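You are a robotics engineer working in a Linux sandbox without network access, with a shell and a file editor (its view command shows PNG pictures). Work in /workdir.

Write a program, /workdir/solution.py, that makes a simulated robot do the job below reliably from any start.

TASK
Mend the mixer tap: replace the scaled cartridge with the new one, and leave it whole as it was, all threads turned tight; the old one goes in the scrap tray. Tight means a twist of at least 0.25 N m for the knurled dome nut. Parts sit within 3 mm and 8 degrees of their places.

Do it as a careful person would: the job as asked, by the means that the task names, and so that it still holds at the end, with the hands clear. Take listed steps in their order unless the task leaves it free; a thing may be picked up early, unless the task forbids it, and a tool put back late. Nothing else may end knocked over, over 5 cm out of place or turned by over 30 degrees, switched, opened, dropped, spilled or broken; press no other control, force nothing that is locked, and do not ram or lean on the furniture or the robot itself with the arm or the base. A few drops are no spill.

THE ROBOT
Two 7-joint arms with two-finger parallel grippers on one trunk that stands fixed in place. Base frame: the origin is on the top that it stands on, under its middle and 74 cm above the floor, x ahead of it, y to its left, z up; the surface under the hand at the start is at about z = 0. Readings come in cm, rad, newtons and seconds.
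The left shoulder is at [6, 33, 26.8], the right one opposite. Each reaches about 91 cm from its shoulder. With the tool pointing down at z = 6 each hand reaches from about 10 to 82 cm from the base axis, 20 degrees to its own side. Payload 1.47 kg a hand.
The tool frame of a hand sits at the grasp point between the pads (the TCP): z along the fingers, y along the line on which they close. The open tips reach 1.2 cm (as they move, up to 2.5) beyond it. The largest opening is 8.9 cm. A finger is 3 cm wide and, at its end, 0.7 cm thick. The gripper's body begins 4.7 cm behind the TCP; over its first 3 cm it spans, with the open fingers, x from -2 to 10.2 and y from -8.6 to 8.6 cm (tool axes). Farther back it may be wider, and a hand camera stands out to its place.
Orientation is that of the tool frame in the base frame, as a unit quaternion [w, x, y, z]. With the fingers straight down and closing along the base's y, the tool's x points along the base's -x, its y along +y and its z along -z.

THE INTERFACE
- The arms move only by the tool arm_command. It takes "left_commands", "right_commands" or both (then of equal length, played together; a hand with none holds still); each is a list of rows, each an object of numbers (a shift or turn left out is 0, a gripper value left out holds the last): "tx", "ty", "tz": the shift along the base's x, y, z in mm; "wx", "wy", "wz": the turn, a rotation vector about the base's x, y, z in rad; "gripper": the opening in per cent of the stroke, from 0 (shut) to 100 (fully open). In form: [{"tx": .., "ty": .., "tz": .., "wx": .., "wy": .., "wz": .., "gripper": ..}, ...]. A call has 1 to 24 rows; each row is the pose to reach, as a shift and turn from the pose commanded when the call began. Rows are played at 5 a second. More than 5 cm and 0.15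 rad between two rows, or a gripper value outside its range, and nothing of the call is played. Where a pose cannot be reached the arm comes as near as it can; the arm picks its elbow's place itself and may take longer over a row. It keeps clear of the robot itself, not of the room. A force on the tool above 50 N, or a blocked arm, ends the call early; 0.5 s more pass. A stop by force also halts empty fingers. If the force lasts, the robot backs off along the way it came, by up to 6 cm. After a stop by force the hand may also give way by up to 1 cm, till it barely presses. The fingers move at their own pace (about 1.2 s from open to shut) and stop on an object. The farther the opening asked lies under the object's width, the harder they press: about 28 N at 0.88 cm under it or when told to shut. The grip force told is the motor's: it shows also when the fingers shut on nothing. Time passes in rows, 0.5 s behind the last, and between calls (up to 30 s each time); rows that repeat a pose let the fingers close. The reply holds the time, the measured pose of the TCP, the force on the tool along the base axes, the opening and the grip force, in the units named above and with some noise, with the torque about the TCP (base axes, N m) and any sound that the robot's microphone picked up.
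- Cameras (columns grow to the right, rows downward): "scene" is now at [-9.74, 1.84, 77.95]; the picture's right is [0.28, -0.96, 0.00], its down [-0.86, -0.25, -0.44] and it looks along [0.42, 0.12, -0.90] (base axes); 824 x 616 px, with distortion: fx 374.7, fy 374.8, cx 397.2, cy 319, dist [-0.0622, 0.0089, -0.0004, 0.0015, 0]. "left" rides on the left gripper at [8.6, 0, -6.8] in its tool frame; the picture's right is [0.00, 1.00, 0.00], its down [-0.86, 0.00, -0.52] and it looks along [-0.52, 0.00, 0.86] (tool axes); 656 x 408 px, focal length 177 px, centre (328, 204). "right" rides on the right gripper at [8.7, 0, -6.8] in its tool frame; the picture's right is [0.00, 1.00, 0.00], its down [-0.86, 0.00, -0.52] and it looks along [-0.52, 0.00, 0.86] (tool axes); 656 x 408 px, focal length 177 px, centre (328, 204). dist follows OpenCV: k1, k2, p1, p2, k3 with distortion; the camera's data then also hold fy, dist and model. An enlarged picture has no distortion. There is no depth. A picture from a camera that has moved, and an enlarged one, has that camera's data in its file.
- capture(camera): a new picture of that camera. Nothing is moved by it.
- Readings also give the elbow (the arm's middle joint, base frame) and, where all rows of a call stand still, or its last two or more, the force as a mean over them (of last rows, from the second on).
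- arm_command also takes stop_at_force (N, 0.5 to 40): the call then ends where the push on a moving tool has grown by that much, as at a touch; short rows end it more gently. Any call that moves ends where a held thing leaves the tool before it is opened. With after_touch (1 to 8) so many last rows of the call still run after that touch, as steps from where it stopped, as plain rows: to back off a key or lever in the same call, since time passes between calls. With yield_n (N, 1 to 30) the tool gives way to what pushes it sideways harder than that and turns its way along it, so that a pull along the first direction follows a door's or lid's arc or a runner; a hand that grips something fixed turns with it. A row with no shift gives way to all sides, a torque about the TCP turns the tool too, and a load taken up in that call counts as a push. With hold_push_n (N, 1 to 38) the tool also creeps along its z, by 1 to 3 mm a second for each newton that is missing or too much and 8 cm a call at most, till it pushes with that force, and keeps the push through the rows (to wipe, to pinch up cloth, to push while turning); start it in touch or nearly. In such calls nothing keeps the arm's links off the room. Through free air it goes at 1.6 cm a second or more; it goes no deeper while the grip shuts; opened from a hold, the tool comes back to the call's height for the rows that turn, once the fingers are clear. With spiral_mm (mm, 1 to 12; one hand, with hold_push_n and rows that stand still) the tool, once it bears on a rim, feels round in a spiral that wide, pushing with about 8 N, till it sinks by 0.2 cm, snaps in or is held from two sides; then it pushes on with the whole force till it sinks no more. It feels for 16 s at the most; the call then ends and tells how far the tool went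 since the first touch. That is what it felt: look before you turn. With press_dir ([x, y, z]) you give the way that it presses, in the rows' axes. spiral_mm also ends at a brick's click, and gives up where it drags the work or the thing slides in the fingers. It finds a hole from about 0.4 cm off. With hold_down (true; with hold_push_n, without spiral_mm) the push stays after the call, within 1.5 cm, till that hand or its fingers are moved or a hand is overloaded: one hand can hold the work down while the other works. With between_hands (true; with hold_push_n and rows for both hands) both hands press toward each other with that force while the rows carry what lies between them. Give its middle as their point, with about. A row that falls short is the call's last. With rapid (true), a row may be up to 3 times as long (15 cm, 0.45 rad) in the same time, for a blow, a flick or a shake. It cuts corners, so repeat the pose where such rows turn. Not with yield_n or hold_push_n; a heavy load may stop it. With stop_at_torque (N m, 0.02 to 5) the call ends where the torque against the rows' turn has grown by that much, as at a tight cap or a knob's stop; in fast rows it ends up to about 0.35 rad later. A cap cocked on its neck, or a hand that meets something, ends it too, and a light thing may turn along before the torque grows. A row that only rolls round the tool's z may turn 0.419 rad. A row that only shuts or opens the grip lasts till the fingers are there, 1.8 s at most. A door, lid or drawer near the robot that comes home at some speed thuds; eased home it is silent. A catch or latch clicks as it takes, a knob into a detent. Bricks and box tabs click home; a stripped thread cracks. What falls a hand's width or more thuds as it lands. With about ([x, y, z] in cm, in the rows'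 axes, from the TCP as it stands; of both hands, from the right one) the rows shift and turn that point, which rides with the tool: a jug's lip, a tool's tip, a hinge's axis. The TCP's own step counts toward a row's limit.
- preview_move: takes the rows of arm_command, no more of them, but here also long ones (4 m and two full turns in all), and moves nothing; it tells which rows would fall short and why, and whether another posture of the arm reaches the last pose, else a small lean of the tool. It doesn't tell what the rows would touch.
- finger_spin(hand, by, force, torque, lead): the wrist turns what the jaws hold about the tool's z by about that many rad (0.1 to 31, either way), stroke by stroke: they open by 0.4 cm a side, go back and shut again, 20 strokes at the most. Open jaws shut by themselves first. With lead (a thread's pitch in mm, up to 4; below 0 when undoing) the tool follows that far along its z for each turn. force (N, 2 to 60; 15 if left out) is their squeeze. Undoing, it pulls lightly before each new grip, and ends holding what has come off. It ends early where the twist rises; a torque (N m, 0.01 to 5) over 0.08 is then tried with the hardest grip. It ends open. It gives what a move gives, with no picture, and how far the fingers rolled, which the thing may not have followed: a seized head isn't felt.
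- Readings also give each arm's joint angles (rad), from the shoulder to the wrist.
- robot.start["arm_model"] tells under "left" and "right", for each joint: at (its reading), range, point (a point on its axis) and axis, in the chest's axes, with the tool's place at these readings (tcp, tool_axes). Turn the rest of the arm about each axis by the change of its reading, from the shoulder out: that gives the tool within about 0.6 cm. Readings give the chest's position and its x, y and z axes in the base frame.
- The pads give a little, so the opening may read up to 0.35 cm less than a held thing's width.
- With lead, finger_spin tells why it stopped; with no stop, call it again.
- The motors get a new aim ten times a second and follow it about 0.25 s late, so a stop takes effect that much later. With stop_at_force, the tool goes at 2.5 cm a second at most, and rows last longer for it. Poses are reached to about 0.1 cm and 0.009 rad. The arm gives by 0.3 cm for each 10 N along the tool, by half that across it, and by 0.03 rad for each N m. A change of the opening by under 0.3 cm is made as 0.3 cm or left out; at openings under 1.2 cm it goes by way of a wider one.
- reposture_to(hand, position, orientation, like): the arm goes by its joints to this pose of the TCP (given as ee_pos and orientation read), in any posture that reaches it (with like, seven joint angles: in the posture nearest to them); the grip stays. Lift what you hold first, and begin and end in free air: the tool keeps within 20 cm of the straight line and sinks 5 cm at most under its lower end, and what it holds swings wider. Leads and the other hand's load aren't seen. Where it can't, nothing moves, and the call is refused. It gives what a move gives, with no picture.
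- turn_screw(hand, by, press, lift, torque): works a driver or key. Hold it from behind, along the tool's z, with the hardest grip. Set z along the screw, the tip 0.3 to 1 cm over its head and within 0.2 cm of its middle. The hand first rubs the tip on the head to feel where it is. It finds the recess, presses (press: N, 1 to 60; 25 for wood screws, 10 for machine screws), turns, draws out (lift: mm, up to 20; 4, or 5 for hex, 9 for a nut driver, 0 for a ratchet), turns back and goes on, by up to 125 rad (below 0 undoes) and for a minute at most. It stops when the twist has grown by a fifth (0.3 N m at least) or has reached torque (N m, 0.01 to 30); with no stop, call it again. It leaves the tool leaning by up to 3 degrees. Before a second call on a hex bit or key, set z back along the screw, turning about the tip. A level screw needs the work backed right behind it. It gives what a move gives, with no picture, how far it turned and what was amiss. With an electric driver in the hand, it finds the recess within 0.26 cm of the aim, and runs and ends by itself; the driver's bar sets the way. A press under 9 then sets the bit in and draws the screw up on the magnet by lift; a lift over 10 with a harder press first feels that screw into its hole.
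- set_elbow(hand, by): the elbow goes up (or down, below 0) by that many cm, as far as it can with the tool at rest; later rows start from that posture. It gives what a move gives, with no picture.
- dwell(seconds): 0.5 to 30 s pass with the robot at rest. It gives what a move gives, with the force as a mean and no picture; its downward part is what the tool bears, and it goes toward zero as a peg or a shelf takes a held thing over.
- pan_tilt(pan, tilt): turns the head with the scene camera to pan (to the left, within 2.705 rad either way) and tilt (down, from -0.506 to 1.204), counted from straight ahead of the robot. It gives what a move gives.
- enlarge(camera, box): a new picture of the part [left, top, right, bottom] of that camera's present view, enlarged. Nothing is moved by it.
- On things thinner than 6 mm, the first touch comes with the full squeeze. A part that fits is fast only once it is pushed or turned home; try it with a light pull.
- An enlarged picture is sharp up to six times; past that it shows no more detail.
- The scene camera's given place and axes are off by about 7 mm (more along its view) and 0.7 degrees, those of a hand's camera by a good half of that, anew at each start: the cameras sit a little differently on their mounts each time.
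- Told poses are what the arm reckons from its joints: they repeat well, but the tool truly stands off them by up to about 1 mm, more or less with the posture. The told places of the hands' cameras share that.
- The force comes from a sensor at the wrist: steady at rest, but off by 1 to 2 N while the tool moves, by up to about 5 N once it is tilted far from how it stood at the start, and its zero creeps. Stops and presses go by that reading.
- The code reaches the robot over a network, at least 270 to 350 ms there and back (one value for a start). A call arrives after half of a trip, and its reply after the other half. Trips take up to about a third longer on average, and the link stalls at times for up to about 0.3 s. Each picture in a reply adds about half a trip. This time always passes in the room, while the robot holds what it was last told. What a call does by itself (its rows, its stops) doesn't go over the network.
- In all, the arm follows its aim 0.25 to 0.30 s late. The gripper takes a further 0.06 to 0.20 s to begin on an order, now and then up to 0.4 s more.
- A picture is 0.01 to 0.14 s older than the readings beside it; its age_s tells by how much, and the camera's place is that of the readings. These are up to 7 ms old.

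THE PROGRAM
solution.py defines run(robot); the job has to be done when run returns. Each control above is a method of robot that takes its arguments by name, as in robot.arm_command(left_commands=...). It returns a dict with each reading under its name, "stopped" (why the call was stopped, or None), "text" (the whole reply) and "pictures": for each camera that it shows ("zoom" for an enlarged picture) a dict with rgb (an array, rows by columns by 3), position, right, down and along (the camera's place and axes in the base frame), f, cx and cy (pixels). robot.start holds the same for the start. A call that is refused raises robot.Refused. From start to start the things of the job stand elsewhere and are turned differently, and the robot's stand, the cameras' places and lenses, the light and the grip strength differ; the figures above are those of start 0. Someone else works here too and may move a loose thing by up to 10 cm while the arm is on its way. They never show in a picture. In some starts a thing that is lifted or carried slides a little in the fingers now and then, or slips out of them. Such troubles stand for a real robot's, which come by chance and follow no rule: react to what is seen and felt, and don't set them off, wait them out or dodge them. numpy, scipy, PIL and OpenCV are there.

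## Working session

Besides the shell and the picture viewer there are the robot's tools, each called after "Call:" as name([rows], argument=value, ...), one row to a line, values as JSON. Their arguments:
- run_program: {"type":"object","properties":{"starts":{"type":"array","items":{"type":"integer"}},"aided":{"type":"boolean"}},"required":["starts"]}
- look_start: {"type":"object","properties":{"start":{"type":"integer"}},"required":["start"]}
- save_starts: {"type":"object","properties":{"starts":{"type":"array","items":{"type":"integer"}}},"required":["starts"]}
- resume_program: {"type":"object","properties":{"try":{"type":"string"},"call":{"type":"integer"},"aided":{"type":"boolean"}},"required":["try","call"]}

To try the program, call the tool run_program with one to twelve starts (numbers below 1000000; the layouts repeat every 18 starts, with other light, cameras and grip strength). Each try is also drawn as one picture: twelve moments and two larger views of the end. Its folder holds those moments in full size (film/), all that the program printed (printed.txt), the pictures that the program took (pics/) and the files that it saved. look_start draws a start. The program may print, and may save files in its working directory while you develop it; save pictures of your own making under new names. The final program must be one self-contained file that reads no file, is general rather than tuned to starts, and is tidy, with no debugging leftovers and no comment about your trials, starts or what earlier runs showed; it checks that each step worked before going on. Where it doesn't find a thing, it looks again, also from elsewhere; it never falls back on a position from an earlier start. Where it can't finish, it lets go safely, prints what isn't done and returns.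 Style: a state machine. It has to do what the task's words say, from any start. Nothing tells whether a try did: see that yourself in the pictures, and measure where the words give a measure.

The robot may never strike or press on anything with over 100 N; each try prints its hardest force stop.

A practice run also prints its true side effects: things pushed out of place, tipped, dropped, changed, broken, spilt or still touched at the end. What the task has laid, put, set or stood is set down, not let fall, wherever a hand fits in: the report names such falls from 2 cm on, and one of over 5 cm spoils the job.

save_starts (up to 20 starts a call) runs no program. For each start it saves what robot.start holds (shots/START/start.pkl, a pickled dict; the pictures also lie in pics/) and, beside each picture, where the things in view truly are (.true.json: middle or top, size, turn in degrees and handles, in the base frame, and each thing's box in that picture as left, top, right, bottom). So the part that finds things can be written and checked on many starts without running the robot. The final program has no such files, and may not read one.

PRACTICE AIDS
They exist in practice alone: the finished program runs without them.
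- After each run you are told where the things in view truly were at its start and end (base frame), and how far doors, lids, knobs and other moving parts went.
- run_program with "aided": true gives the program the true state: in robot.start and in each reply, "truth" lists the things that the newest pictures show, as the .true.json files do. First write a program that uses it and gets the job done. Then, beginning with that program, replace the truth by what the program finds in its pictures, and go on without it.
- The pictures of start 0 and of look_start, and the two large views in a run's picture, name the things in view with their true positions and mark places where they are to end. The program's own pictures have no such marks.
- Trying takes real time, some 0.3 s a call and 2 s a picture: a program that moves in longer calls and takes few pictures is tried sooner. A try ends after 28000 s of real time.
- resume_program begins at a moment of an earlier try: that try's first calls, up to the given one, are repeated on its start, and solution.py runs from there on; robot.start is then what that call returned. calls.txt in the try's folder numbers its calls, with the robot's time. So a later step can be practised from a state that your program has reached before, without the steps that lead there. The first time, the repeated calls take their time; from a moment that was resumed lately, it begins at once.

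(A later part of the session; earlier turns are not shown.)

Call:
run_program(starts=[3,5,7,9,12,18], aided=true)

```text
start 3: the program ran to its end; ended at 468 s after 302 calls; force stops 0; side effects: none; picture: runs/026_start3/film.png
truly, at the start (base frame, cm): new cartridge middle [15.7, 23.6, 3.3], turned -70.0 degrees; knurled dome nut middle [23.0, 15.0, 10.9], turned 0.0 degrees; tap lever middle [23.0, 11.5, 14.1], turned 0.0 degrees; scrap top [29.2, -13.9, 0.4], turned -87.0 degrees; leaflet middle [53.1, 4.7, 13.3], turned -69.0 degrees; scrap tray middle [29.2, -13.9, 1.5], turned -87.0 degrees
truly, at the end (base frame, cm): new cartridge middle [16.5, 27.7, 1.7], turned 32.0 degrees; knurled dome nut middle [43.9, -25.0, 1.3], turned -41.0 degrees; tap lever middle [34.0, 0.9, 1.7], turned -9.0 degrees; scaled cartridge middle [29.2, -14.3, 3.7], turned 39.0 degrees; scrap top [29.2, -13.9, 0.4], turned -87.0 degrees; scrap tray middle [29.2, -13.9, 1.5], turned -87.0 degrees
re no hand can take it.
[253 t398] == take_stock cpu 32
[253 t398] == fit_cartridge cpu 32
Setback in fitting the new cartridge: the new cartridge lies where no hand can take it.
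[263 t412] == take_stock cpu 33
[263 t412] == fit_cartridge cpu 33
Setback in fitting the new cartridge: the new cartridge lies where no hand can take it.
[273 t426] == take_stock cpu 35
[273 t426] == fit_cartridge cpu 35
Setback in fitting the new cartridge: the new cartridge lies where no hand can take it.
[283 t440] == take_stock cpu 37
[283 t440] == fit_cartridge cpu 37
Setback in fitting the new cartridge: the new cartridge lies where no hand can take it.
[293 t454] == take_stock cpu 38
[293 t454] == fit_cartridge cpu 38
Setback in fitting the new cartridge: the new cartridge lies where no hand can take it.
[303 t468] == withdraw cpu 40
Not done: fitting the new cartridge; setting the dome nut on; tightening the dome nut; setting the lever on; pressing the lever home; the last look
[303 t468] END cpu 40

start 5: the program ran to its end; ended at 691 s after 370 calls; force stops 0; side effects: mx lever was dropped, not set down; mx nut was dropped, not set down; picture: runs/026_start5/film.png
truly, at the start (base frame, cm): new cartridge middle [29.5, -32.1, 3.3], turned -7.0 degrees; knurled dome nut middle [23.0, -15.0, 10.9], turned 0.0 degrees; tap lever middle [23.0, -18.5, 14.1], turned 0.0 degrees; scrap top [17.2, -47.9, 0.4], turned -92.0 degrees; leaflet middle [50.8, -11.6, 13.3], turned -102.0 degrees; scrap tray middle [17.2, -47.9, 1.5], turned -92.0 degrees
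truly, at the end (base frame, cm): knurled dome nut middle [23.0, -15.0, 10.9], turned -111.0 degrees; tap lever middle [23.0, -18.5, 14.1], turned 1.0 degrees; scaled cartridge middle [17.6, -47.9, 3.7], turned -142.0 degrees; scrap top [17.2, -47.9, 0.4], turned -92.0 degrees; scrap tray middle [17.2, -47.9, 1.5], turned -92.0 degrees
-15.02  12.56] yaw -0 tilt 1 | err [0.01 0.05 0.02] -1deg truetilt 1
[338 t635] == latch_lever cpu 43
[344 t647]     arm_command right stopped: stopped in row 10 (right hand): the force on the tool changed by as much as was asked; the commanded pose now lies on the row's line, as far along as the tool got [] p [23.07, -15.05, 17.58] F [0.1, 0.0, 0.7] w 0.0
[359 t670]     arm_command right stopped: None ['heard: snap'] p [23.02, -15.06, 17.47] F [-3.4, -3.1, 30.7] w 0.0
[360 t671]   pressed to [ 23.02 -15.07  17.49]
[363 t675]   examine lever right merit 0.73 at [ 23.03 -15.06  12.38] yaw 0 tilt 0 | err [ 0.06  0.04 -0.02] -1deg truetilt 0
[363 t675] == inspect cpu 44
[369 t685]   examine old right merit 0.79 at [ 17.75 -47.99   0.4 ] yaw -143 tilt 0 | err [ 0.14 -0.09 -0.01] -1deg truetilt 0
[370 t685]   examine tray right merit 0.89 at [ 17.37 -48.06  -0.03] yaw 88 tilt 0 | err [ 0.17 -0.15 -0.07] 0deg truetilt 0
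[370 t685] == withdraw cpu 45
The tap is mended.
[371 t691] END cpu 45

start 7: the program ran to its end; ended at 494 s after 310 calls; force stops 0; side effects: none; picture: runs/026_start7/film.png
truly, at the start (base frame, cm): new cartridge middle [18.0, 14.4, 3.3], turned 73.0 degrees; knurled dome nut middle [33.9, 22.6, 10.9], turned -45.0 degrees; tap lever middle [31.5, 20.2, 14.1], turned -45.0 degrees; scrap top [23.7, -0.5, 0.4], turned 160.0 degrees; scrap tray middle [23.7, -0.5, 1.5], turned 160.0 degrees; leaflet middle [56.4, 12.6, 13.3], turned -118.0 degrees
truly, at the end (base frame, cm): new cartridge middle [14.0, 30.7, 1.7], turned 176.0 degrees; knurled dome nut middle [39.5, 29.9, 1.3], turned 15.0 degrees; tap lever middle [45.8, 23.6, 1.3], turned -166.0 degrees; scaled cartridge middle [23.6, -0.5, 3.7], turned -152.0 degrees; scrap top [23.7, -0.5, 0.4], turned 160.0 degrees
169 tilt 85 | err [-0.17  0.02 -0.03] 15deg truetilt 90
[252 t404] == fit_cartridge cpu 42
Setback in fitting the new cartridge: the new cartridge lies where no hand can take it.
[263 t422] == take_stock cpu 44
[263 t422] == fit_cartridge cpu 44
Setback in fitting the new cartridge: the new cartridge lies where no hand can take it.
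[275 t440] == take_stock cpu 45
[275 t440] == fit_cartridge cpu 45
Setback in fitting the new cartridge: the new cartridge lies where no hand can take it.
[287 t458] == take_stock cpu 47
[287 t458] == fit_cartridge cpu 47
Setback in fitting the new cartridge: the new cartridge lies where no hand can take it.
[299 t476] == take_stock cpu 48
[299 t476] == fit_cartridge cpu 48
Setback in fitting the new cartridge: the new cartridge lies where no hand can take it.
[311 t494] == withdraw cpu 49
Not done: fitting the new cartridge; setting the dome nut on; tightening the dome nut; setting the lever on; pressing the lever home; the last look
[311 t494] END cpu 49

start 9: the program ran to its end; ended at 813 s after 461 calls; force stops 0; side effects: none; picture: runs/026_start9/film.png
truly, at the start (base frame, cm): new cartridge middle [46.5, -27.2, 3.3], turned -11.0 degrees; knurled dome nut middle [34.0, -22.6, 10.9], turned 45.0 degrees; tap lever middle [36.4, -25.1, 14.1], turned 45.0 degrees; scrap top [47.4, -52.1, 0.4], turned -56.0 degrees; leaflet middle [50.9, 5.7, 13.3], turned -37.0 degrees
truly, at the end (base frame, cm): new cartridge middle [34.0, -22.6, 11.0], turned -135.0 degrees; knurled dome nut middle [34.0, -22.6, 10.9], turned -42.0 degrees; tap lever middle [14.0, -15.1, 1.3], turned 79.0 degrees; scaled cartridge middle [47.6, -52.1, 3.7], turned 65.0 degrees; scrap top [47.4, -52.1, 0.4], turned -56.0 degrees; leaflet middle [50.9, 5.7, 13.3], turned -37.0 degrees
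in setting the lever on: the fingers missed the lever.
[443 t773] == take_stock cpu 77
[448 t773]   examine lever right merit 0.91 at [ 17.51 -15.85   2.72] yaw 80 tilt 176 | err [-0.03 -0.49  0.81] 1deg truetilt 176 BAD
[448 t773]   seek lever merit 0.91
[452 t787]   examine lever right merit 0.94 at [ 17.51 -15.78   2.7 ] yaw 79 tilt 175 | err [-0.04 -0.35  0.81] -0deg truetilt 176 BAD
[452 t787] == fit_lever cpu 85
[457 t795]   examine lever right merit 0.91 at [ 17.5  -15.8    2.71] yaw 80 tilt 176 | err [-0.04 -0.47  0.78] 1deg truetilt 176 BAD
[459 t800]     arm_command right stopped: stopped in row 5 (right hand): the force on the tool changed by as much as was asked; the commanded pose now lies on the row's line, as far along as the tool got [] p [17.75, -14.66, 3.23] F [-0.6, -0.5, 2.4] w 5.6
Setback in setting the lever on: the fingers missed the lever.
[461 t803] == withdraw cpu 86
Not done: setting the lever on; pressing the lever home; the last look
[462 t813] END cpu 86

start 12: the program ran to its end; ended at 731 s after 396 calls; force stops 0; side effects: none; picture: runs/026_start12/film.png
truly, at the start (base frame, cm): new cartridge middle [27.8, -19.1, 3.3], turned 55.0 degrees; knurled dome nut middle [23.0, -5.0, 10.9], turned 0.0 degrees; tap lever middle [23.0, -8.5, 14.1], turned 0.0 degrees; scrap top [20.8, -38.7, 0.4], turned -105.0 degrees; leaflet middle [49.8, 0.8, 13.3], turned -92.0 degrees; scrap tray middle [20.8, -38.7, 1.5], turned -105.0 degrees
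truly, at the end (base frame, cm): new cartridge middle [23.1, -5.0, 11.0], turned -180.0 degrees; knurled dome nut middle [23.0, -5.0, 10.9], turned -64.0 degrees; tap lever middle [23.0, -8.5, 14.1], turned 0.0 degrees; scaled cartridge middle [21.0, -38.5, 3.7], turned -110.0 degrees; scrap top [20.8, -38.7, 0.4], turned -105.0 degrees; scrap tray middle [20.8, -38.7, 1.5], turned -105.0 degrees; leaflet middle [50.3, 0.8, 13.3], turned -93.0 degrees
 0.88 at [23.03 -5.01 12.64] yaw 1 tilt 1 | err [0.09 0.05 0.39] 1deg truetilt 2 BAD
[365 t677] == latch_lever cpu 47
[371 t688]     arm_command right stopped: stopped in row 10 (right hand): the force on the tool changed by as much as was asked; the commanded pose now lies on the row's line, as far along as the tool got [] p [23.06, -4.96, 17.64] F [-0.2, 0.1, 1.2] w 0.0
[386 t711]     arm_command right stopped: None ['heard: snap'] p [23.03, -5.0, 17.5] F [-1.9, -4.5, 28.8] w 0.0
[387 t713]   pressed to [23.02 -5.06 17.53]
[390 t716]   examine lever right merit 0.83 at [23.06 -5.02 12.4 ] yaw 0 tilt 0 | err [0.06 0.07 0.  ] 0deg truetilt 0
[390 t716] == inspect cpu 48
[395 t725]   examine old right merit 0.82 at [ 21.03 -38.48   0.41] yaw -111 tilt 0 | err [0.03 0.01 0.01] -1deg truetilt 0
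[396 t725]   examine tray right merit 1.00 at [ 20.95 -38.57   0.01] yaw 75 tilt 0 | err [ 0.15  0.13 -0.  ] 0deg truetilt 0
[396 t725] == withdraw cpu 49
The tap is mended.
[397 t731] END cpu 49

start 18: the program ran to its end; ended at 652 s after 443 calls; force stops 0; side effects: mx worn was dropped, not set down; picture: runs/026_start18/film.png
truly, at the start (base frame, cm): new cartridge middle [13.0, 10.1, 3.3], turned 11.0 degrees; knurled dome nut middle [18.0, 25.0, 10.9], turned 0.0 degrees; tap lever middle [18.0, 21.5, 14.1], turned 0.0 degrees; scrap top [18.9, -10.4, 0.4], turned -65.0 degrees; leaflet middle [39.6, 37.4, 13.3], turned -75.0 degrees; scrap tray middle [18.9, -10.4, 1.5], turned -65.0 degrees
truly, at the end (base frame, cm): new cartridge middle [13.0, 10.1, 3.3], turned 11.0 degrees; knurled dome nut middle [30.0, 12.9, 1.3], turned 106.0 degrees; tap lever middle [32.0, 3.0, 1.7], turned 115.0 degrees; scaled cartridge middle [24.0, 22.7, 2.9], turned -82.0 degrees; scrap top [18.9, -10.4, 0.4], turned -65.0 degrees; leaflet middle [39.6, 37.4, 13.3], turned -75.0 degrees
623]    preview: right hand would fall short: row 1 (row 1: the arm is stretched; short by 1.6 cm and 0.0 rad; another posture of the arm reaches the last pose)
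[429 t623]    preview: right hand would fall short: row 1 (row 1: the arm is stretched; short by 1.6 cm and 0.0 rad; another posture of the arm reaches the last pose)
[430 t623]    preview: right hand would fall short: row 1 (row 1: the arm is stretched; short by 1.6 cm and 0.0 rad; another posture of the arm reaches the last pose)
[431 t623]    preview: right hand would fall short: row 1 (row 1: the arm is stretched; short by 1.6 cm and 0.0 rad; another posture of the arm reaches the last pose)
Setback in putting the scaled cartridge in the tray: the tap cannot be seen from enough sides.
[444 t652] == withdraw cpu 85
Not done: putting the scaled cartridge in the tray; fitting the new cartridge; setting the dome nut on; tightening the dome nut; setting the lever on; pressing the lever home; the last look
[444 t652] END cpu 85
```

```bash
cd /workdir; ls; wc -l src/*.py; ls runs 2>/dev/null | tail -20
```

```text
dev
pics
runs
shots
solution.py
src
start0
  224 src/a_geom.py
  234 src/b_arm.py
  111 src/c_parts.py
  310 src/d_vision.py
  288 src/e_plan.py
  159 src/f_eyes.py
  387 src/g_hands.py
  261 src/h_job.py
 1974 total
022_start9
023_start0
023_start11
023_start14
023_start18
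023_start32
023_start36
023_start41
023_start47
024_start0
025_start0
025_start18
025_start20
025_start28
026_start12
026_start18
026_start3
026_start5
026_start7
026_start9
```

```bash
cd /workdir; cat src/a_geom.py src/b_arm.py src/c_parts.py
```

```text
"""Replace the cartridge of a mixer tap.

Lengths are in cm, angles in rad, forces in N. A pose is a 4 x 4 matrix in the
base frame. The origin of a part lies on its axis, at its foot; the spout of the
tap and the handle of the lever point along their -y.
"""
import heapq
import itertools
from collections import Counter
from contextlib import suppress
from functools import cached_property, lru_cache
from typing import NamedTuple

import cv2
import numpy as np
from scipy import ndimage
from scipy.optimize import least_squares
from scipy.spatial import ConvexHull
from scipy.spatial.transform import Rotation


class Setback(Exception):
    """A step did not work out; the job takes stock and tries again."""


class Impasse(Exception):
    """The job cannot go on."""


# ---------------------------------------------------------------- poses

def shift(x=0.0, y=0.0, z=0.0):
    pose = np.eye(4)
    pose[:3, 3] = x, y, z
    return pose


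def turn(x=0.0, y=0.0, z=0.0):
    pose = np.eye(4)
    pose[:3, :3] = cv2.Rodrigues(np.array([x, y, z], float))[0]
    return pose


def standing(x, y, z=0.0, yaw=0.0):
    return shift(x, y, z) @ turn(z=yaw)


def inverse(pose):
    return np.linalg.inv(pose)


def carry(pose, points):
    return np.asarray(points, float) @ pose[:3, :3].T + pose[:3, 3]


def place_of(pose):
    return pose[:3, 3].copy()


def rotvec_of(pose):
    return Rotation.from_matrix(pose[:3, :3]).as_rotvec()


def yaw_of(pose):
    return np.arctan2(pose[1, 0], pose[0, 0])


def tilt_of(pose):
    return np.arccos(np.clip(pose[2, 2], -1.0, 1.0))


def apart(a, b):
    """Distance and angle between two poses."""
    return np.linalg.norm(a[:3, 3] - b[:3, 3]), np.linalg.norm(rotvec_of(inverse(a) @ b))


def blend(a, b, share):
    pose = turn(*share * rotvec_of(b @ inverse(a))) @ a
    pose[:3, 3] = a[:3, 3] + share * (b[:3, 3] - a[:3, 3])
    return pose


def wrapped(angle, period=2 * np.pi):
    return (angle + period / 2) % period - period / 2


def unit(vectors):
    return vectors / np.maximum(np.linalg.norm(vectors, axis=-1, keepdims=True), 1e-9)


def straight(start, goal, step=3.0):
    """Poses on the way from one pose to another, short enough for rows."""
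    distance, angle = apart(start, goal)
    count = int(max(1, np.ceil(distance / step - 0.01), np.ceil(angle / 0.13)))
    return [blend(start, goal, (i + 1) / count) for i in range(count)]


def cheapest(options):
    """The choices of some (cost, choice) pairs in the order of their costs; a cost of None rules one out."""
    return [choice for _, choice in sorted((pair for pair in options if pair[0] is not None), key=lambda pair: pair[0])]


def cheapest_by_stages(options, *stages):
    """Like cheapest, with further costs of each choice that are worked out only as far as they matter."""
    heap = sorted((cost, number, 0, choice) for number, (cost, choice) in enumerate(options))
    while heap:
        cost, number, stage, choice = heapq.heappop(heap)
        if stage == len(stages):
            yield choice
        elif (more := stages[stage](choice)) is not None:
            heapq.heappush(heap, (cost + more, number, stage + 1, choice))


DOWN = turn(x=np.pi)


# ---------------------------------------------------------------- shapes

class Solid:
    """The convex hull of some points."""

    def __init__(self, points):
        self.corners = np.array(points, float)
        bounds = np.c_[np.r_[np.eye(3), -np.eye(3)], np.r_[-self.corners.max(0), self.corners.min(0)]]
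        planes = np.unique(np.round(np.r_[ConvexHull(self.corners).equations, bounds], 5), axis=0)
        self.normals, self.offsets = planes[:, :3], planes[:, 3]

    def distance(self, points):
        """A lower bound of the distance from the surface; below 0 inside."""
        return (points @ self.normals.T + self.offsets).max(-1)

    def entry(self, eye, points, skin=0.0):
        """The share of the way from the eye to each point at which the solid begins, else inf."""
        outside = self.normals @ eye + self.offsets + skin
        rate = (points - eye) @ self.normals.T
        share = -outside / np.where(np.abs(rate) < 1e-9, 1e-9, rate)
        enters = np.where(rate <= -1e-9, share, 0.0).max(1)
        leaves = np.where(rate > -1e-9, share, np.inf).min(1)
        return np.where(enters < leaves, enters, np.inf)


def circle(radius, z=0.0, count=32):
    angles = np.arange(count) * 2 * np.pi / count
    return np.c_[radius * np.cos(angles), radius * np.sin(angles), np.full(count, z)]


def lathe(*profile):
    return Solid(np.vstack([circle(radius, z) for radius, z in profile]))


def grid(xs, ys, zs):
    return np.array(list(itertools.product(xs, ys, zs)), float)


def block(xs, ys, zs):
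    return Solid(grid(xs, ys, zs))


def beam(*sections):
    """A bar along y; each section is (y, half width, bottom, top)."""
    return Solid([(x, y, z) for y, half, bottom, top in sections for x in (-half, half) for z in (bottom, top)])


def ring(radius, z, x=0.0, y=0.0, count=36):
    """A closed line whose sides touch a level circle."""
    corners = circle(radius / np.cos(np.pi / count), z, count) + [x, y, 0]
    return np.r_[corners, corners[:1]]


def frame_of(xs, ys, z):
    """A closed line round a level rectangle."""
    return [(xs[i], ys[j], z) for i, j in ((0, 0), (1, 0), (1, 1), (0, 1), (0, 0))]


class Shape:
    """A thing as solids, and what a camera sees of it: creases, round sides and spots of colour."""

    def __init__(self, solids, creases=(), barrels=(), spots=(), spacing=0.35, spot_depth=0.0):
        self.solids, self.barrels, self.spacing = list(solids), list(barrels), spacing
        self.creases, self.spots, self.spot_depth = list(creases), list(spots), spot_depth
        points, tangents = [np.zeros((0, 3))], [np.zeros((0, 3))]
        for line in self.creases:
            for a, b in zip(np.array(line[:-1], float), np.array(line[1:], float)):
                count = max(1, round(np.linalg.norm(b - a) / spacing))
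                points.append(a + np.outer((np.arange(count) + 0.5) / count, b - a))
                tangents.append(np.tile(unit(b - a), (count, 1)))
        self.points, self.tangents = np.vstack(points), np.vstack(tangents)
        self.corners = np.vstack([solid.corners for solid in self.solids])
        self.middle = (self.corners.min(0) + self.corners.max(0)) / 2
        self.radius = np.linalg.norm(self.corners - self.middle, axis=1).max()
        outline = np.r_[self.corners[::5], self.points[::6]]
        self.balls = np.c_[outline, np.zeros(len(outline))]

    def gap(self, points, radii, enough=6.0):
        """The least distance of some balls in the thing's own frame, as far as it is small."""
        near = np.linalg.norm(points - self.middle, axis=1) - radii < self.radius + enough
        if not near.any():
            return enough
        return min(enough, *((solid.distance(points[near]) - radii[near]).min() for solid in self.solids))

    def grounded(self, pose):
        """A pose moved so that the thing touches level ground, with its middle over the origin."""
        return shift(*-carry(pose, self.middle)[:2], -carry(pose, self.corners)[:, 2].min()) @ pose

    def hides(self, eye, points, depth=0.0):
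        """Which points the thing hides from an eye, all in its own frame, if it is clear to some depth."""
        return np.any([solid.entry(eye, points, skin=0.04 + depth) < 1 for solid in self.solids], axis=0)

    def seen_spots(self, eye):
        return [(colour, points[~self.hides(eye, points, self.spot_depth)]) for colour, points in self.spots]

    def edges(self, eye):
        """Points and directions of the edges that an eye sees, all in the thing's own frame."""
        points, tangents = [self.points], [self.tangents]
        away, bearing = np.hypot(*eye[:2]), np.arctan2(eye[1], eye[0])
        for (radius, low, high), side in itertools.product(self.barrels, (-1, 1)):
            if away > 1.1 * radius:
                angle = bearing + side * np.arccos(radius / away)
                heights = np.arange(low + self.spacing / 2, high, self.spacing)
                points.append(np.array([(radius * np.cos(angle), radius * np.sin(angle), z) for z in heights]))
                tangents.append(np.tile([0.0, 0.0, 1.0], (len(heights), 1)))
        points, tangents = np.vstack(points), np.vstack(tangents)
        seen = ~self.hides(eye, points)
        return points[seen], tangents[seen]


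# ---------------------------------------------------------------- arms

STROKE = 8.9
ROLL_LIMIT = 2.75
ROWS_PER_CALL = 20


def tip_reach(opening):
    """How far the finger tips stand beyond the TCP: they swing forward as they shut."""
    return np.sqrt(5.47 ** 2 - (3.5 - (STROKE - opening) / 2) ** 2) - 3.0


def finger_balls(opening):
    """The two fingers with their links as balls (x, y, z, radius) in the tool frame."""
    one = [(x * half, out, -back, radius)
           for half, out, back, radius in ((0.6, 0.35, 0.4, 0.4), (0.8, 0.4, 1.1, 0.45), (1.0, 0.4, 1.8, 0.45),
                                           (1.0, 0.6, 2.6, 0.65), (0.8, 0.9, 3.5, 0.9), (0.7, 1.2, 4.7, 1.1),
                                           (0.5, 2.6, 6.1, 1.5))
           for x in (-1, 0, 1)]
    one = np.array(one) + [0, opening / 2, tip_reach(opening), 0]
    return np.r_[one, one * [1, -1, 1, 1]]


CAMERA_BALL = np.array([8.7, 0, -6.9, 2.3])
PALM_BALLS = np.array([
    (0, -3.2, -7, 2.5), (0, 0, -7, 2.5), (0, 3.2, -7, 2.5), (0, -2.4, -11, 3.9), (0, 2.4, -11, 3.9),
    (0, -5.8, -14.5, 1.9), (0, 5.8, -14.5, 1.9), (0, 0, -15, 4.5), (0, 0, -20, 4.6), (0, 0, -25, 5.6),
    CAMERA_BALL, (6.7, 0, -9, 1.4), (4.8, 0, -11, 1.4), (-4.4, 0, -10.5, 3.0)])


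def moved_balls(pose, balls):
    return np.c_[carry(pose, balls[:, :3]), balls[:, 3]]


def ball_gap(some, others):
    return (np.linalg.norm(some[:, None, :3] - others[:, :3], axis=2) - some[:, 3:] - others[:, 3]).min()


def hand_balls(opening):
    return np.r_[finger_balls(opening), PALM_BALLS]


def guard_balls(opening):
    """The hand on its way out along -z, with the further margins that the robot keeps between it and an arm."""
    balls = np.r_[finger_balls(opening) + [0, 0, 0, 3.0], PALM_BALLS, [CAMERA_BALL + [0, 0, 0, 2.3]]]
    return np.vstack([balls - [0, 0, back, 0] for back in (0, 3, 6, 9)])


class Link:
    """Passes calls to the robot; keeps the newest readings, the sounds heard and the pictures that still hold."""

    def __init__(self, robot):
        self.robot, self.now = robot, robot.start
        self.pictures = dict(robot.start["pictures"])
        self.sounds = []

    def call(self, name, **arguments):
        try:
            reply = getattr(self.robot, name)(**arguments)
        except self.robot.Refused as refusal:
            raise Setback(f"{name} was refused: {refusal}") from refusal
        if name not in ("capture", "enlarge", "preview_move"):
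            self.now, self.pictures = reply, {}
        self.sounds += [line for line in reply["text"].splitlines() if line.startswith("heard")]
        return reply

    def heard(self, sound):
        return any(sound in line for line in self.sounds)


class Arm:
    """One arm: its readings, its kinematics and its moves."""

    def __init__(self, link, side):
        self.link, self.side = link, side
        model = link.now["arm_model"][side]
        chest = np.array(link.now["chest position"])
        self.rest = np.array(model["at"])
        self.limits = np.array(model["range"])
        self.axes = unit(np.array(model["axis"]))
        self.pivots = np.array(model["point"]) + chest
        self.rest_tool = self.pose
        self.shoulder = self.pivots[0]
        self.foot = np.c_[np.linspace(self.shoulder * [1, 1, 0], self.shoulder, 7), [6.6, 5.5, 5.3, 5.3, 5.5, 5.8, 5.8]]
        self.sense = np.sign(self.axes[0, 2])
        self.aim = self.pose
        self.held, self.hold = None, None

    def reading(self, name):
        return np.array(self.link.now[f"{self.side}_{name}"], float)

    @property
    def pose(self):
        pose = shift(*self.reading("ee_pos"))
        pose[:3, :3] = Rotation.from_quat(np.roll(self.reading("orientation"), -1)).as_matrix()
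        return pose

    @property
    def opening(self):
        return float(self.reading("grip_width"))

    @property
    def force(self):
        return self.reading("ft_force")

    @property
    def load_pose(self):
        """Where the held part is."""
        return self.pose @ inverse(self.hold.tool)

    def polar(self, point):
        """Distance and bearing of a point from the arm's foot."""
        x, y = np.asarray(point)[:2] - self.shoulder[:2]
        return np.hypot(x, y), np.arctan2(y, x)

    def roll(self, tool):
        """The wrist's roll from its middle, where the camera faces away from the arm's foot."""
        return wrapped(yaw_of(tool) - self.polar(tool[:3, 3] - 25 * tool[:3, 2])[1])

    def forward(self, joints):
        """The tool's pose and each joint's axis and pivot at these joint angles."""
        chain, axes, pivots = np.eye(4), [], []
        for axis, pivot, angle in zip(self.axes, self.pivots, joints - self.rest):
            axes.append(chain[:3, :3] @ axis)
            pivots.append(carry(chain, pivot))
            chain = chain @ shift(*pivot) @ turn(*axis * angle) @ shift(*-pivot)
        return chain @ self.rest_tool, np.array(axes), np.array(pivots)

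    def posture(self, tool, swivel=0.0):
        """The joint angles that reach a pose with the elbow on top, or swivelled aside; or None."""
        upper, fore, bend, kink = 29.77, 35.12, 0.177, 0.223
        wrist = tool[:3, 3] - 24.7 * tool[:3, 2]
        reach, bearing = self.polar(wrist)
        out, up = reach - 7.6, wrist[2] - self.shoulder[2]
        span = np.clip(np.hypot(out, up), 12.0, 64.0)
        lift = np.arctan2(out, up) - bend - np.arccos((upper ** 2 + span ** 2 - fore ** 2) / (2 * upper * span))
        elbow = np.pi + bend + kink - np.arccos((upper ** 2 + fore ** 2 - span ** 2) / (2 * upper * fore))
        joints = np.array([self.sense * bearing - swivel, lift, swivel, elbow, 0, np.pi - lift - elbow,
                           -self.sense * self.roll(tool)])
        free = [0, 1, 3, 4, 5, 6]
        for _ in range(20):
            pose, axes, pivots = self.forward(joints)
            miss = np.r_[tool[:3, 3] - pose[:3, 3], 20 * rotvec_of(tool @ inverse(pose))]
            if np.linalg.norm(miss) < 0.03:
                inside = (joints > self.limits[:, 0] + 0.05) & (joints < self.limits[:, 1] - 0.05)
                return joints if inside.all() and abs(joints[6]) < ROLL_LIMIT and joints[3] > 0.7 else None
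            rates = np.c_[np.cross(axes, pose[:3, 3] - pivots), 20 * axes][free]
            step = np.linalg.solve(rates @ rates.T + 0.3 * np.eye(6), rates @ miss)
            joints[free] += step / max(1.0, np.abs(step).max() / 0.4)
        return None

    def link_balls(self, joints):
        """The upper arm and the forearm as balls; their housings stand out sideways at the joints."""
        _, axes, pivots = self.forward(joints)
        upper = [pivots[1] + share * (pivots[2] - pivots[1]) + self.sense * inward * axes[1]
                 for share, inward in ((0, 0), (0, 7.5), (0.3, 7), (0.45, 2), (0.7, 0), (0.9, 0))]
        sleeve = pivots[4] - axes[4] * np.sign(axes[4] @ (pivots[4] - pivots[3])) * 20
        fore = [pivots[3] + share * (sleeve - pivots[3]) + self.sense * inward * axes[3]
                for share, inward in ((0, 1), (0, -6.5), (0.5, -6.5), (1, -6))] + list(np.linspace(sleeve, pivots[4], 4))
        centres = np.array(upper + fore + [pivots[5] + 5.5 * self.sense * axes[5]])
        return np.c_[centres, np.full(len(centres), 5.8)]

    @lru_cache(maxsize=8)
    def balls_at(self, opening, *joints):
        hand = moved_balls(self.forward(np.array(joints))[0], hand_balls(opening))
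        return np.r_[self.foot, self.link_balls(np.array(joints)), hand]

    def balls(self):
        """The whole arm with its hand as it stands."""
        return self.balls_at(self.opening, *self.reading("joint angles"))

    def load_balls(self):
        return moved_balls(inverse(self.hold.tool), SHAPES[self.held].balls) if self.held else np.zeros((0, 4))

    def end_balls(self, opening):
        """The hand and its load in the tool frame."""
        return np.r_[hand_balls(opening), self.load_balls()]

    def rows(self, poses, opening=None):
        rows, turned = [], np.zeros(3)
        for pose in poses:
            short = rotvec_of(pose @ inverse(self.aim))
            turned = min((short + laps * 2 * np.pi * unit(short) for laps in (0, -1, 1)),
                         key=lambda way: np.linalg.norm(way - turned))
            step = np.r_[10 * (pose[:3, 3] - self.aim[:3, 3]), turned]
            rows.append(dict(zip(("tx", "ty", "tz", "wx", "wy", "wz"), step.tolist())))
            if opening is not None:
                rows[-1]["gripper"] = float(np.clip(100 * opening / STROKE, 0, 100))
        return {f"{self.side}_commands": rows}

    def can_follow(self, poses, opening=None):
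        """Asks the robot whether it can go through these poses without meeting itself."""
        chosen = np.unique(np.linspace(0, len(poses) - 1, 24).round().astype(int))
        reply = self.link.call("preview_move", **self.rows([poses[i] for i in chosen], opening))
        return "fall short" not in reply["text"]

    def play(self, poses, opening=None, **options):
        """Plays poses as rows; tells why the arm stopped early, or None."""
        for first in range(0, len(poses), ROWS_PER_CALL):
            batch = poses[first:first + ROWS_PER_CALL]
            reply = self.link.call("arm_command", **self.rows(batch, opening), **options)
            stopped = reply["stopped"] or ("out of reach" if "out of reach" in reply["text"] else None)
            if stopped or "hold_push_n" in options:
                self.aim = self.pose
                return stopped
            self.aim = batch[-1]
        return None

    def line(self, goal, step=3.0, **options):
        """Moves the tool straight to a pose; tells why it stopped early, or None."""
        return self.play(straight(self.aim, goal, step), **options)

    def grip(self, opening):
        self.play([self.aim], opening)

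    def force_at_rest(self):
        self.play([self.aim] * 3)
        return self.force

    def settle(self, slack, joints=None):
        """Takes a posture, the usual one if none is given, in steps so small that the tool strays by less than the slack."""
        now, joints = self.reading("joint angles"), self.posture(self.aim) if joints is None else joints
        if joints is None or (np.abs(joints - now).max() < 0.08 and np.allclose(self.pose, self.aim, atol=0.08)):
            return
        count = int(np.sqrt(apart(self.forward((now + joints) / 2)[0], self.aim)[0] / slack)) + 1
        quaternion = np.roll(Rotation.from_matrix(self.aim[:3, :3]).as_quat(), 1)
        with suppress(Setback):
            for like in np.linspace(now, joints, count + 1)[1:] if count < 5 else []:
                self.link.call("reposture_to", hand=self.side, position=self.aim[:3, 3].tolist(),
                               orientation=quaternion.tolist(), like=like.tolist())
        if apart(self.pose, self.aim)[0] > 0.3:
            self.aim = self.pose


# ---------------------------------------------------------------- the things of the job

PARTS = ("lever", "nut", "old", "new")
NAMES = {"lever": "lever", "nut": "dome nut", "old": "scaled cartridge", "new": "new cartridge",
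         "whole": "tap", "tray": "scrap tray", "leaflet": "leaflet"}
SEAT_HEIGHT = {"lever": 12.4, "nut": 9.6, "old": 7.7, "new": 7.7}
CLEAR_HEIGHT = {"lever": 14.2, "nut": 14.2, "old": 10.7, "new": 10.7}
PLATE_TOP, TRAY_FLOOR = 1.0, 0.4


def tap_shape():
    bolts = [ring(0.41, 1.3, x, y, count=12) for x in (-5.6, 5.6) for y in (-4.6, 4.6)]
    spout = [(-1.5, -3, 7.35), (-1.5, -12.3, 7.45), (1.5, -12.3, 7.45), (1.5, -3, 7.35)]
    plate = np.r_[grid((-6, -4.3, 4.3, 6), (-3, -1, 1, 3), [1]), grid((-4, -2, 0, 2, 4), (-5, 5), [1])]
    around = np.r_[grid((-8.5, 8.5), (-5, 0, 5), [0]), grid((-5, 0, 5), (-7.5, 7.5), [0])]
    return Shape([block((-7, 7), (-6, 6), (0, 1)), lathe((2.65, 1), (2.65, 9.5)), lathe((2.05, 9.5), (2.05, 10.7)),
                  beam((-2, 1.5, 5.2, 7.34), (-12.3, 1.5, 5.2, 7.45))],
                 bolts + [frame_of((-6.98, 6.98), (-5.98, 5.98), 0.97), spout, ring(2.65, 9.52), ring(2.04, 10.7)],
                 spots=[("navy", plate), ("green", around), ("bare", grid([0], np.arange(-11.5, -3.5), [7.45]))],
                 spacing=0.7)


def lever_shape():
    def on_handle(x, y, depth):
        return x, y, 2.56 - 0.1 * y - depth

    rims = [[on_handle(x, y, depth) for x, y in ((-1.04, -1.5), (-1.04, -8.7), (1.04, -8.7), (1.04, -1.5))]
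            for depth in (0.08, 0.65)]
    dots = [ring(0.28, 2.6, x, 0.39, count=12) for x in (-0.39, 0.39)]
    faces = [on_handle(0, y, depth) for y in np.arange(-8, -2.0) for depth in (0, 0.7)]
    return Shape([lathe((1.89, 0), (1.89, 2.22), (1.69, 2.56)), beam((-0.95, 1.04, 2.0, 2.58), (-8.7, 1.04, 2.78, 3.35))],
                 [ring(1.69, 2.56), ring(1.89, 0, count=18)] + dots + rims, [(1.89, 0.3, 2.2)],
                 [("bare", np.r_[faces, circle(1.2, 2.56, 6), circle(1.3, 0, 6)])], 0.45)


def nut_shape():
    return Shape([lathe((2.62, 0), (2.62, 1.75), (2.36, 2.3), (1.22, 2.56))],
                 [ring(1.22, 2.56), ring(2.36, 2.3, count=48), ring(2.62, 1.14), ring(2.62, 0), ring(2.1, 0)],
                 [(2.62, 0, 1.75)], [("bare", np.r_[circle(1.8, 2.44, 12), circle(2.35, 0, 12)])])


def cartridge_shape(body_colour, stem_colour):
    square = [(-0.5, -0.5), (0.5, -0.5), (0.5, 0.5), (-0.5, 0.5)]
    stem = [[(x, y, 4.25), (x, y, 6.3)] for x, y in square] + [frame_of((-0.35, 0.35), (-0.49, 0.49), 6.49)]
    lugs = [[(side * x, y, z) for x, y in ((1.73, -0.2), (2.0, -0.2), (2.0, 0.2), (1.73, 0.2))]
            for side in (-1, 1) for z in (2.46, 3.1)]
    lugs += [[(x, y, 2.46), (x, y, 3.1)] for x in (-2.0, 2.0) for y in (-0.2, 0.2)]
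    body = np.r_[circle(1.45, 0.8, 10), circle(1.45, 1.8, 10), circle(1.45, 2.9, 8), circle(1.0, 0.28, 4)]
    top = np.r_[circle(0.86, 3.8, 6), circle(0.22, 5.5, 4), circle(0.1, 6.2, 3)]
    return Shape([lathe((1.73, 0), (1.73, 3.15)), lathe((1.14, 3.15), (1.14, 4.1), (1.04, 4.25)),
                  Solid(np.r_[grid((-0.5, 0.5), (-0.5, 0.5), (4.25, 6.3)), grid((-0.35, 0.35), (-0.49, 0.49), [6.49])]),
                  block((-2.0, 2.0), (-0.2, 0.2), (2.46, 3.1))],
                 [ring(1.73, 0), ring(1.73, 3.15), ring(1.14, 3.15), ring(1.12, 4.18, count=24)] + stem + lugs,
                 [(1.73, 0, 3.15), (1.14, 3.15, 4.1)], [(body_colour, body), (stem_colour, top)],
                 spacing=0.25, spot_depth=0.28)


def tray_shape():
    around = np.r_[grid((-7.7, 7.7), (-4, 0, 4), [0]), grid((-4, 0, 4), (-6.7, 6.7), [0])]
    xs, ys = (-6.32, 6.32), (-5.32, 5.32)
    sides = [[(x, -4.3, 3), (x, 4.3, 3)] for x in xs] + [[(-5.3, y, 3), (5.3, y, 3)] for y in ys]
    walls = [block((x, 0.93 * x), ys, (0, 3)) for x in xs] + [block(xs, (y, 0.92 * y), (0, 3)) for y in ys]
    return Shape(walls + [block(xs, ys, (0, TRAY_FLOOR))], sides,
                 spots=[("red", grid((-5.6, -2, 2, 5.6), (-4.6, -1.5, 1.5, 4.6), [3])), ("green", around)], spacing=0.8)


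def leaflet_shape():
    def on_face(spots):
        return np.array([(u, -9.65 + 0.494 * v, 0.87 * v) for u, v in spots])

    border = on_face([(-21, 0), (21, 0), (21, 30.45), (-21, 30.45), (-21, 0)])
    paper = on_face([(u, v) for u in (-20, -7, 7, 20) for v in (1, 7, 13.5, 20, 26)] + [(0, 29), (10, 29), (19, 29)])
    print_ = on_face([(-17, 18), (-12, 18), (-4, 4), (1, 4), (9.5, 3.5), (9.5, 9.5), (13, 3.5), (13, 9.5)])
    return Shape([Solid([(x, y, z) for x in (-21, 21) for y, z in ((-9.65, 0), (5.4, 26.5), (9.65, 0))])], [border],
                 spots=[("pale", paper), ("dark", print_), ("green", grid(np.arange(-20, 21, 5), [-12.5], [0]))],
                 spacing=2.0)


def whole_shape(tap, nut, lever):
    """The tap with its nut and lever on."""
    pieces = ((tap, shift()), (nut, shift(z=SEAT_HEIGHT["nut"])), (lever, shift(z=SEAT_HEIGHT["lever"])))
    return Shape([Solid(carry(pose, solid.corners)) for shape, pose in pieces for solid in shape.solids],
                 [carry(pose, line) for shape, pose in pieces for line in shape.creases], (),
                 [(colour, carry(pose, points)) for shape, pose in (pieces[0], pieces[2]) for colour, points in shape.spots])


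def rests(shape, tilts, yaws):
    """The poses in which a thing may lie on level ground, with its middle over the origin."""
    return [shape.grounded(turn(z=yaw) @ tilt) for tilt in tilts for yaw in np.radians(yaws)]


SHAPES = {"tap": tap_shape(), "lever": lever_shape(), "nut": nut_shape(), "old": cartridge_shape("bare", "bare"),
          "new": cartridge_shape("blue", "pale"), "tray": tray_shape(), "leaflet": leaflet_shape()}
SHAPES["whole"] = whole_shape(SHAPES["tap"], SHAPES["nut"], SHAPES["lever"])
ALL_ROUND = range(0, 360, 10)
UPRIGHT = {name: rests(SHAPES[name], [shift()], yaws) for name, yaws in (
    ("whole", ALL_ROUND), ("tray", range(0, 180, 10)), ("leaflet", range(-200, 21, 6)), ("lever", ALL_ROUND),
    ("nut", [0]), ("old", range(0, 180, 20)), ("new", range(0, 180, 20)))}
TOPPLED = {"lever": rests(SHAPES["lever"], [turn(x=0.098) @ turn(y=angle) for angle in (-np.pi / 2, np.pi / 2)]
                          + [turn(x=0.388), turn(x=-0.08) @ turn(y=np.pi)], ALL_ROUND),
           "nut": rests(SHAPES["nut"], [turn(x=np.pi)], [0]) + rests(SHAPES["nut"], [turn(x=np.pi / 2)], ALL_ROUND),
           "old": rests(SHAPES["old"], [turn(x=np.pi / 2)], ALL_ROUND),
           "new": rests(SHAPES["new"], [turn(x=np.pi / 2)], ALL_ROUND)}
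RESTS = {name: poses + TOPPLED.get(name, []) for name, poses in UPRIGHT.items()}
ALIKE_TURNS = {name: np.radians(turns) for name, turns in (
    ("lever", [0]), ("nut", range(0, 360, 15)), ("old", [0, 180]), ("new", [0, 180]), ("tray", [0, 180]))}
PERIOD = {"lever": 2 * np.pi, "nut": 1e-3, "old": np.pi, "new": np.pi}
CAMERA_MAST = [block((-10, 8), (-2.5, 2.5), (7, 11)), lathe((5.5, 0), (5.5, 8)),
               Solid(np.r_[circle(2.5, 10) - [3, 0, 0], circle(2.5, 45) - [11, 0, 0]])]
```

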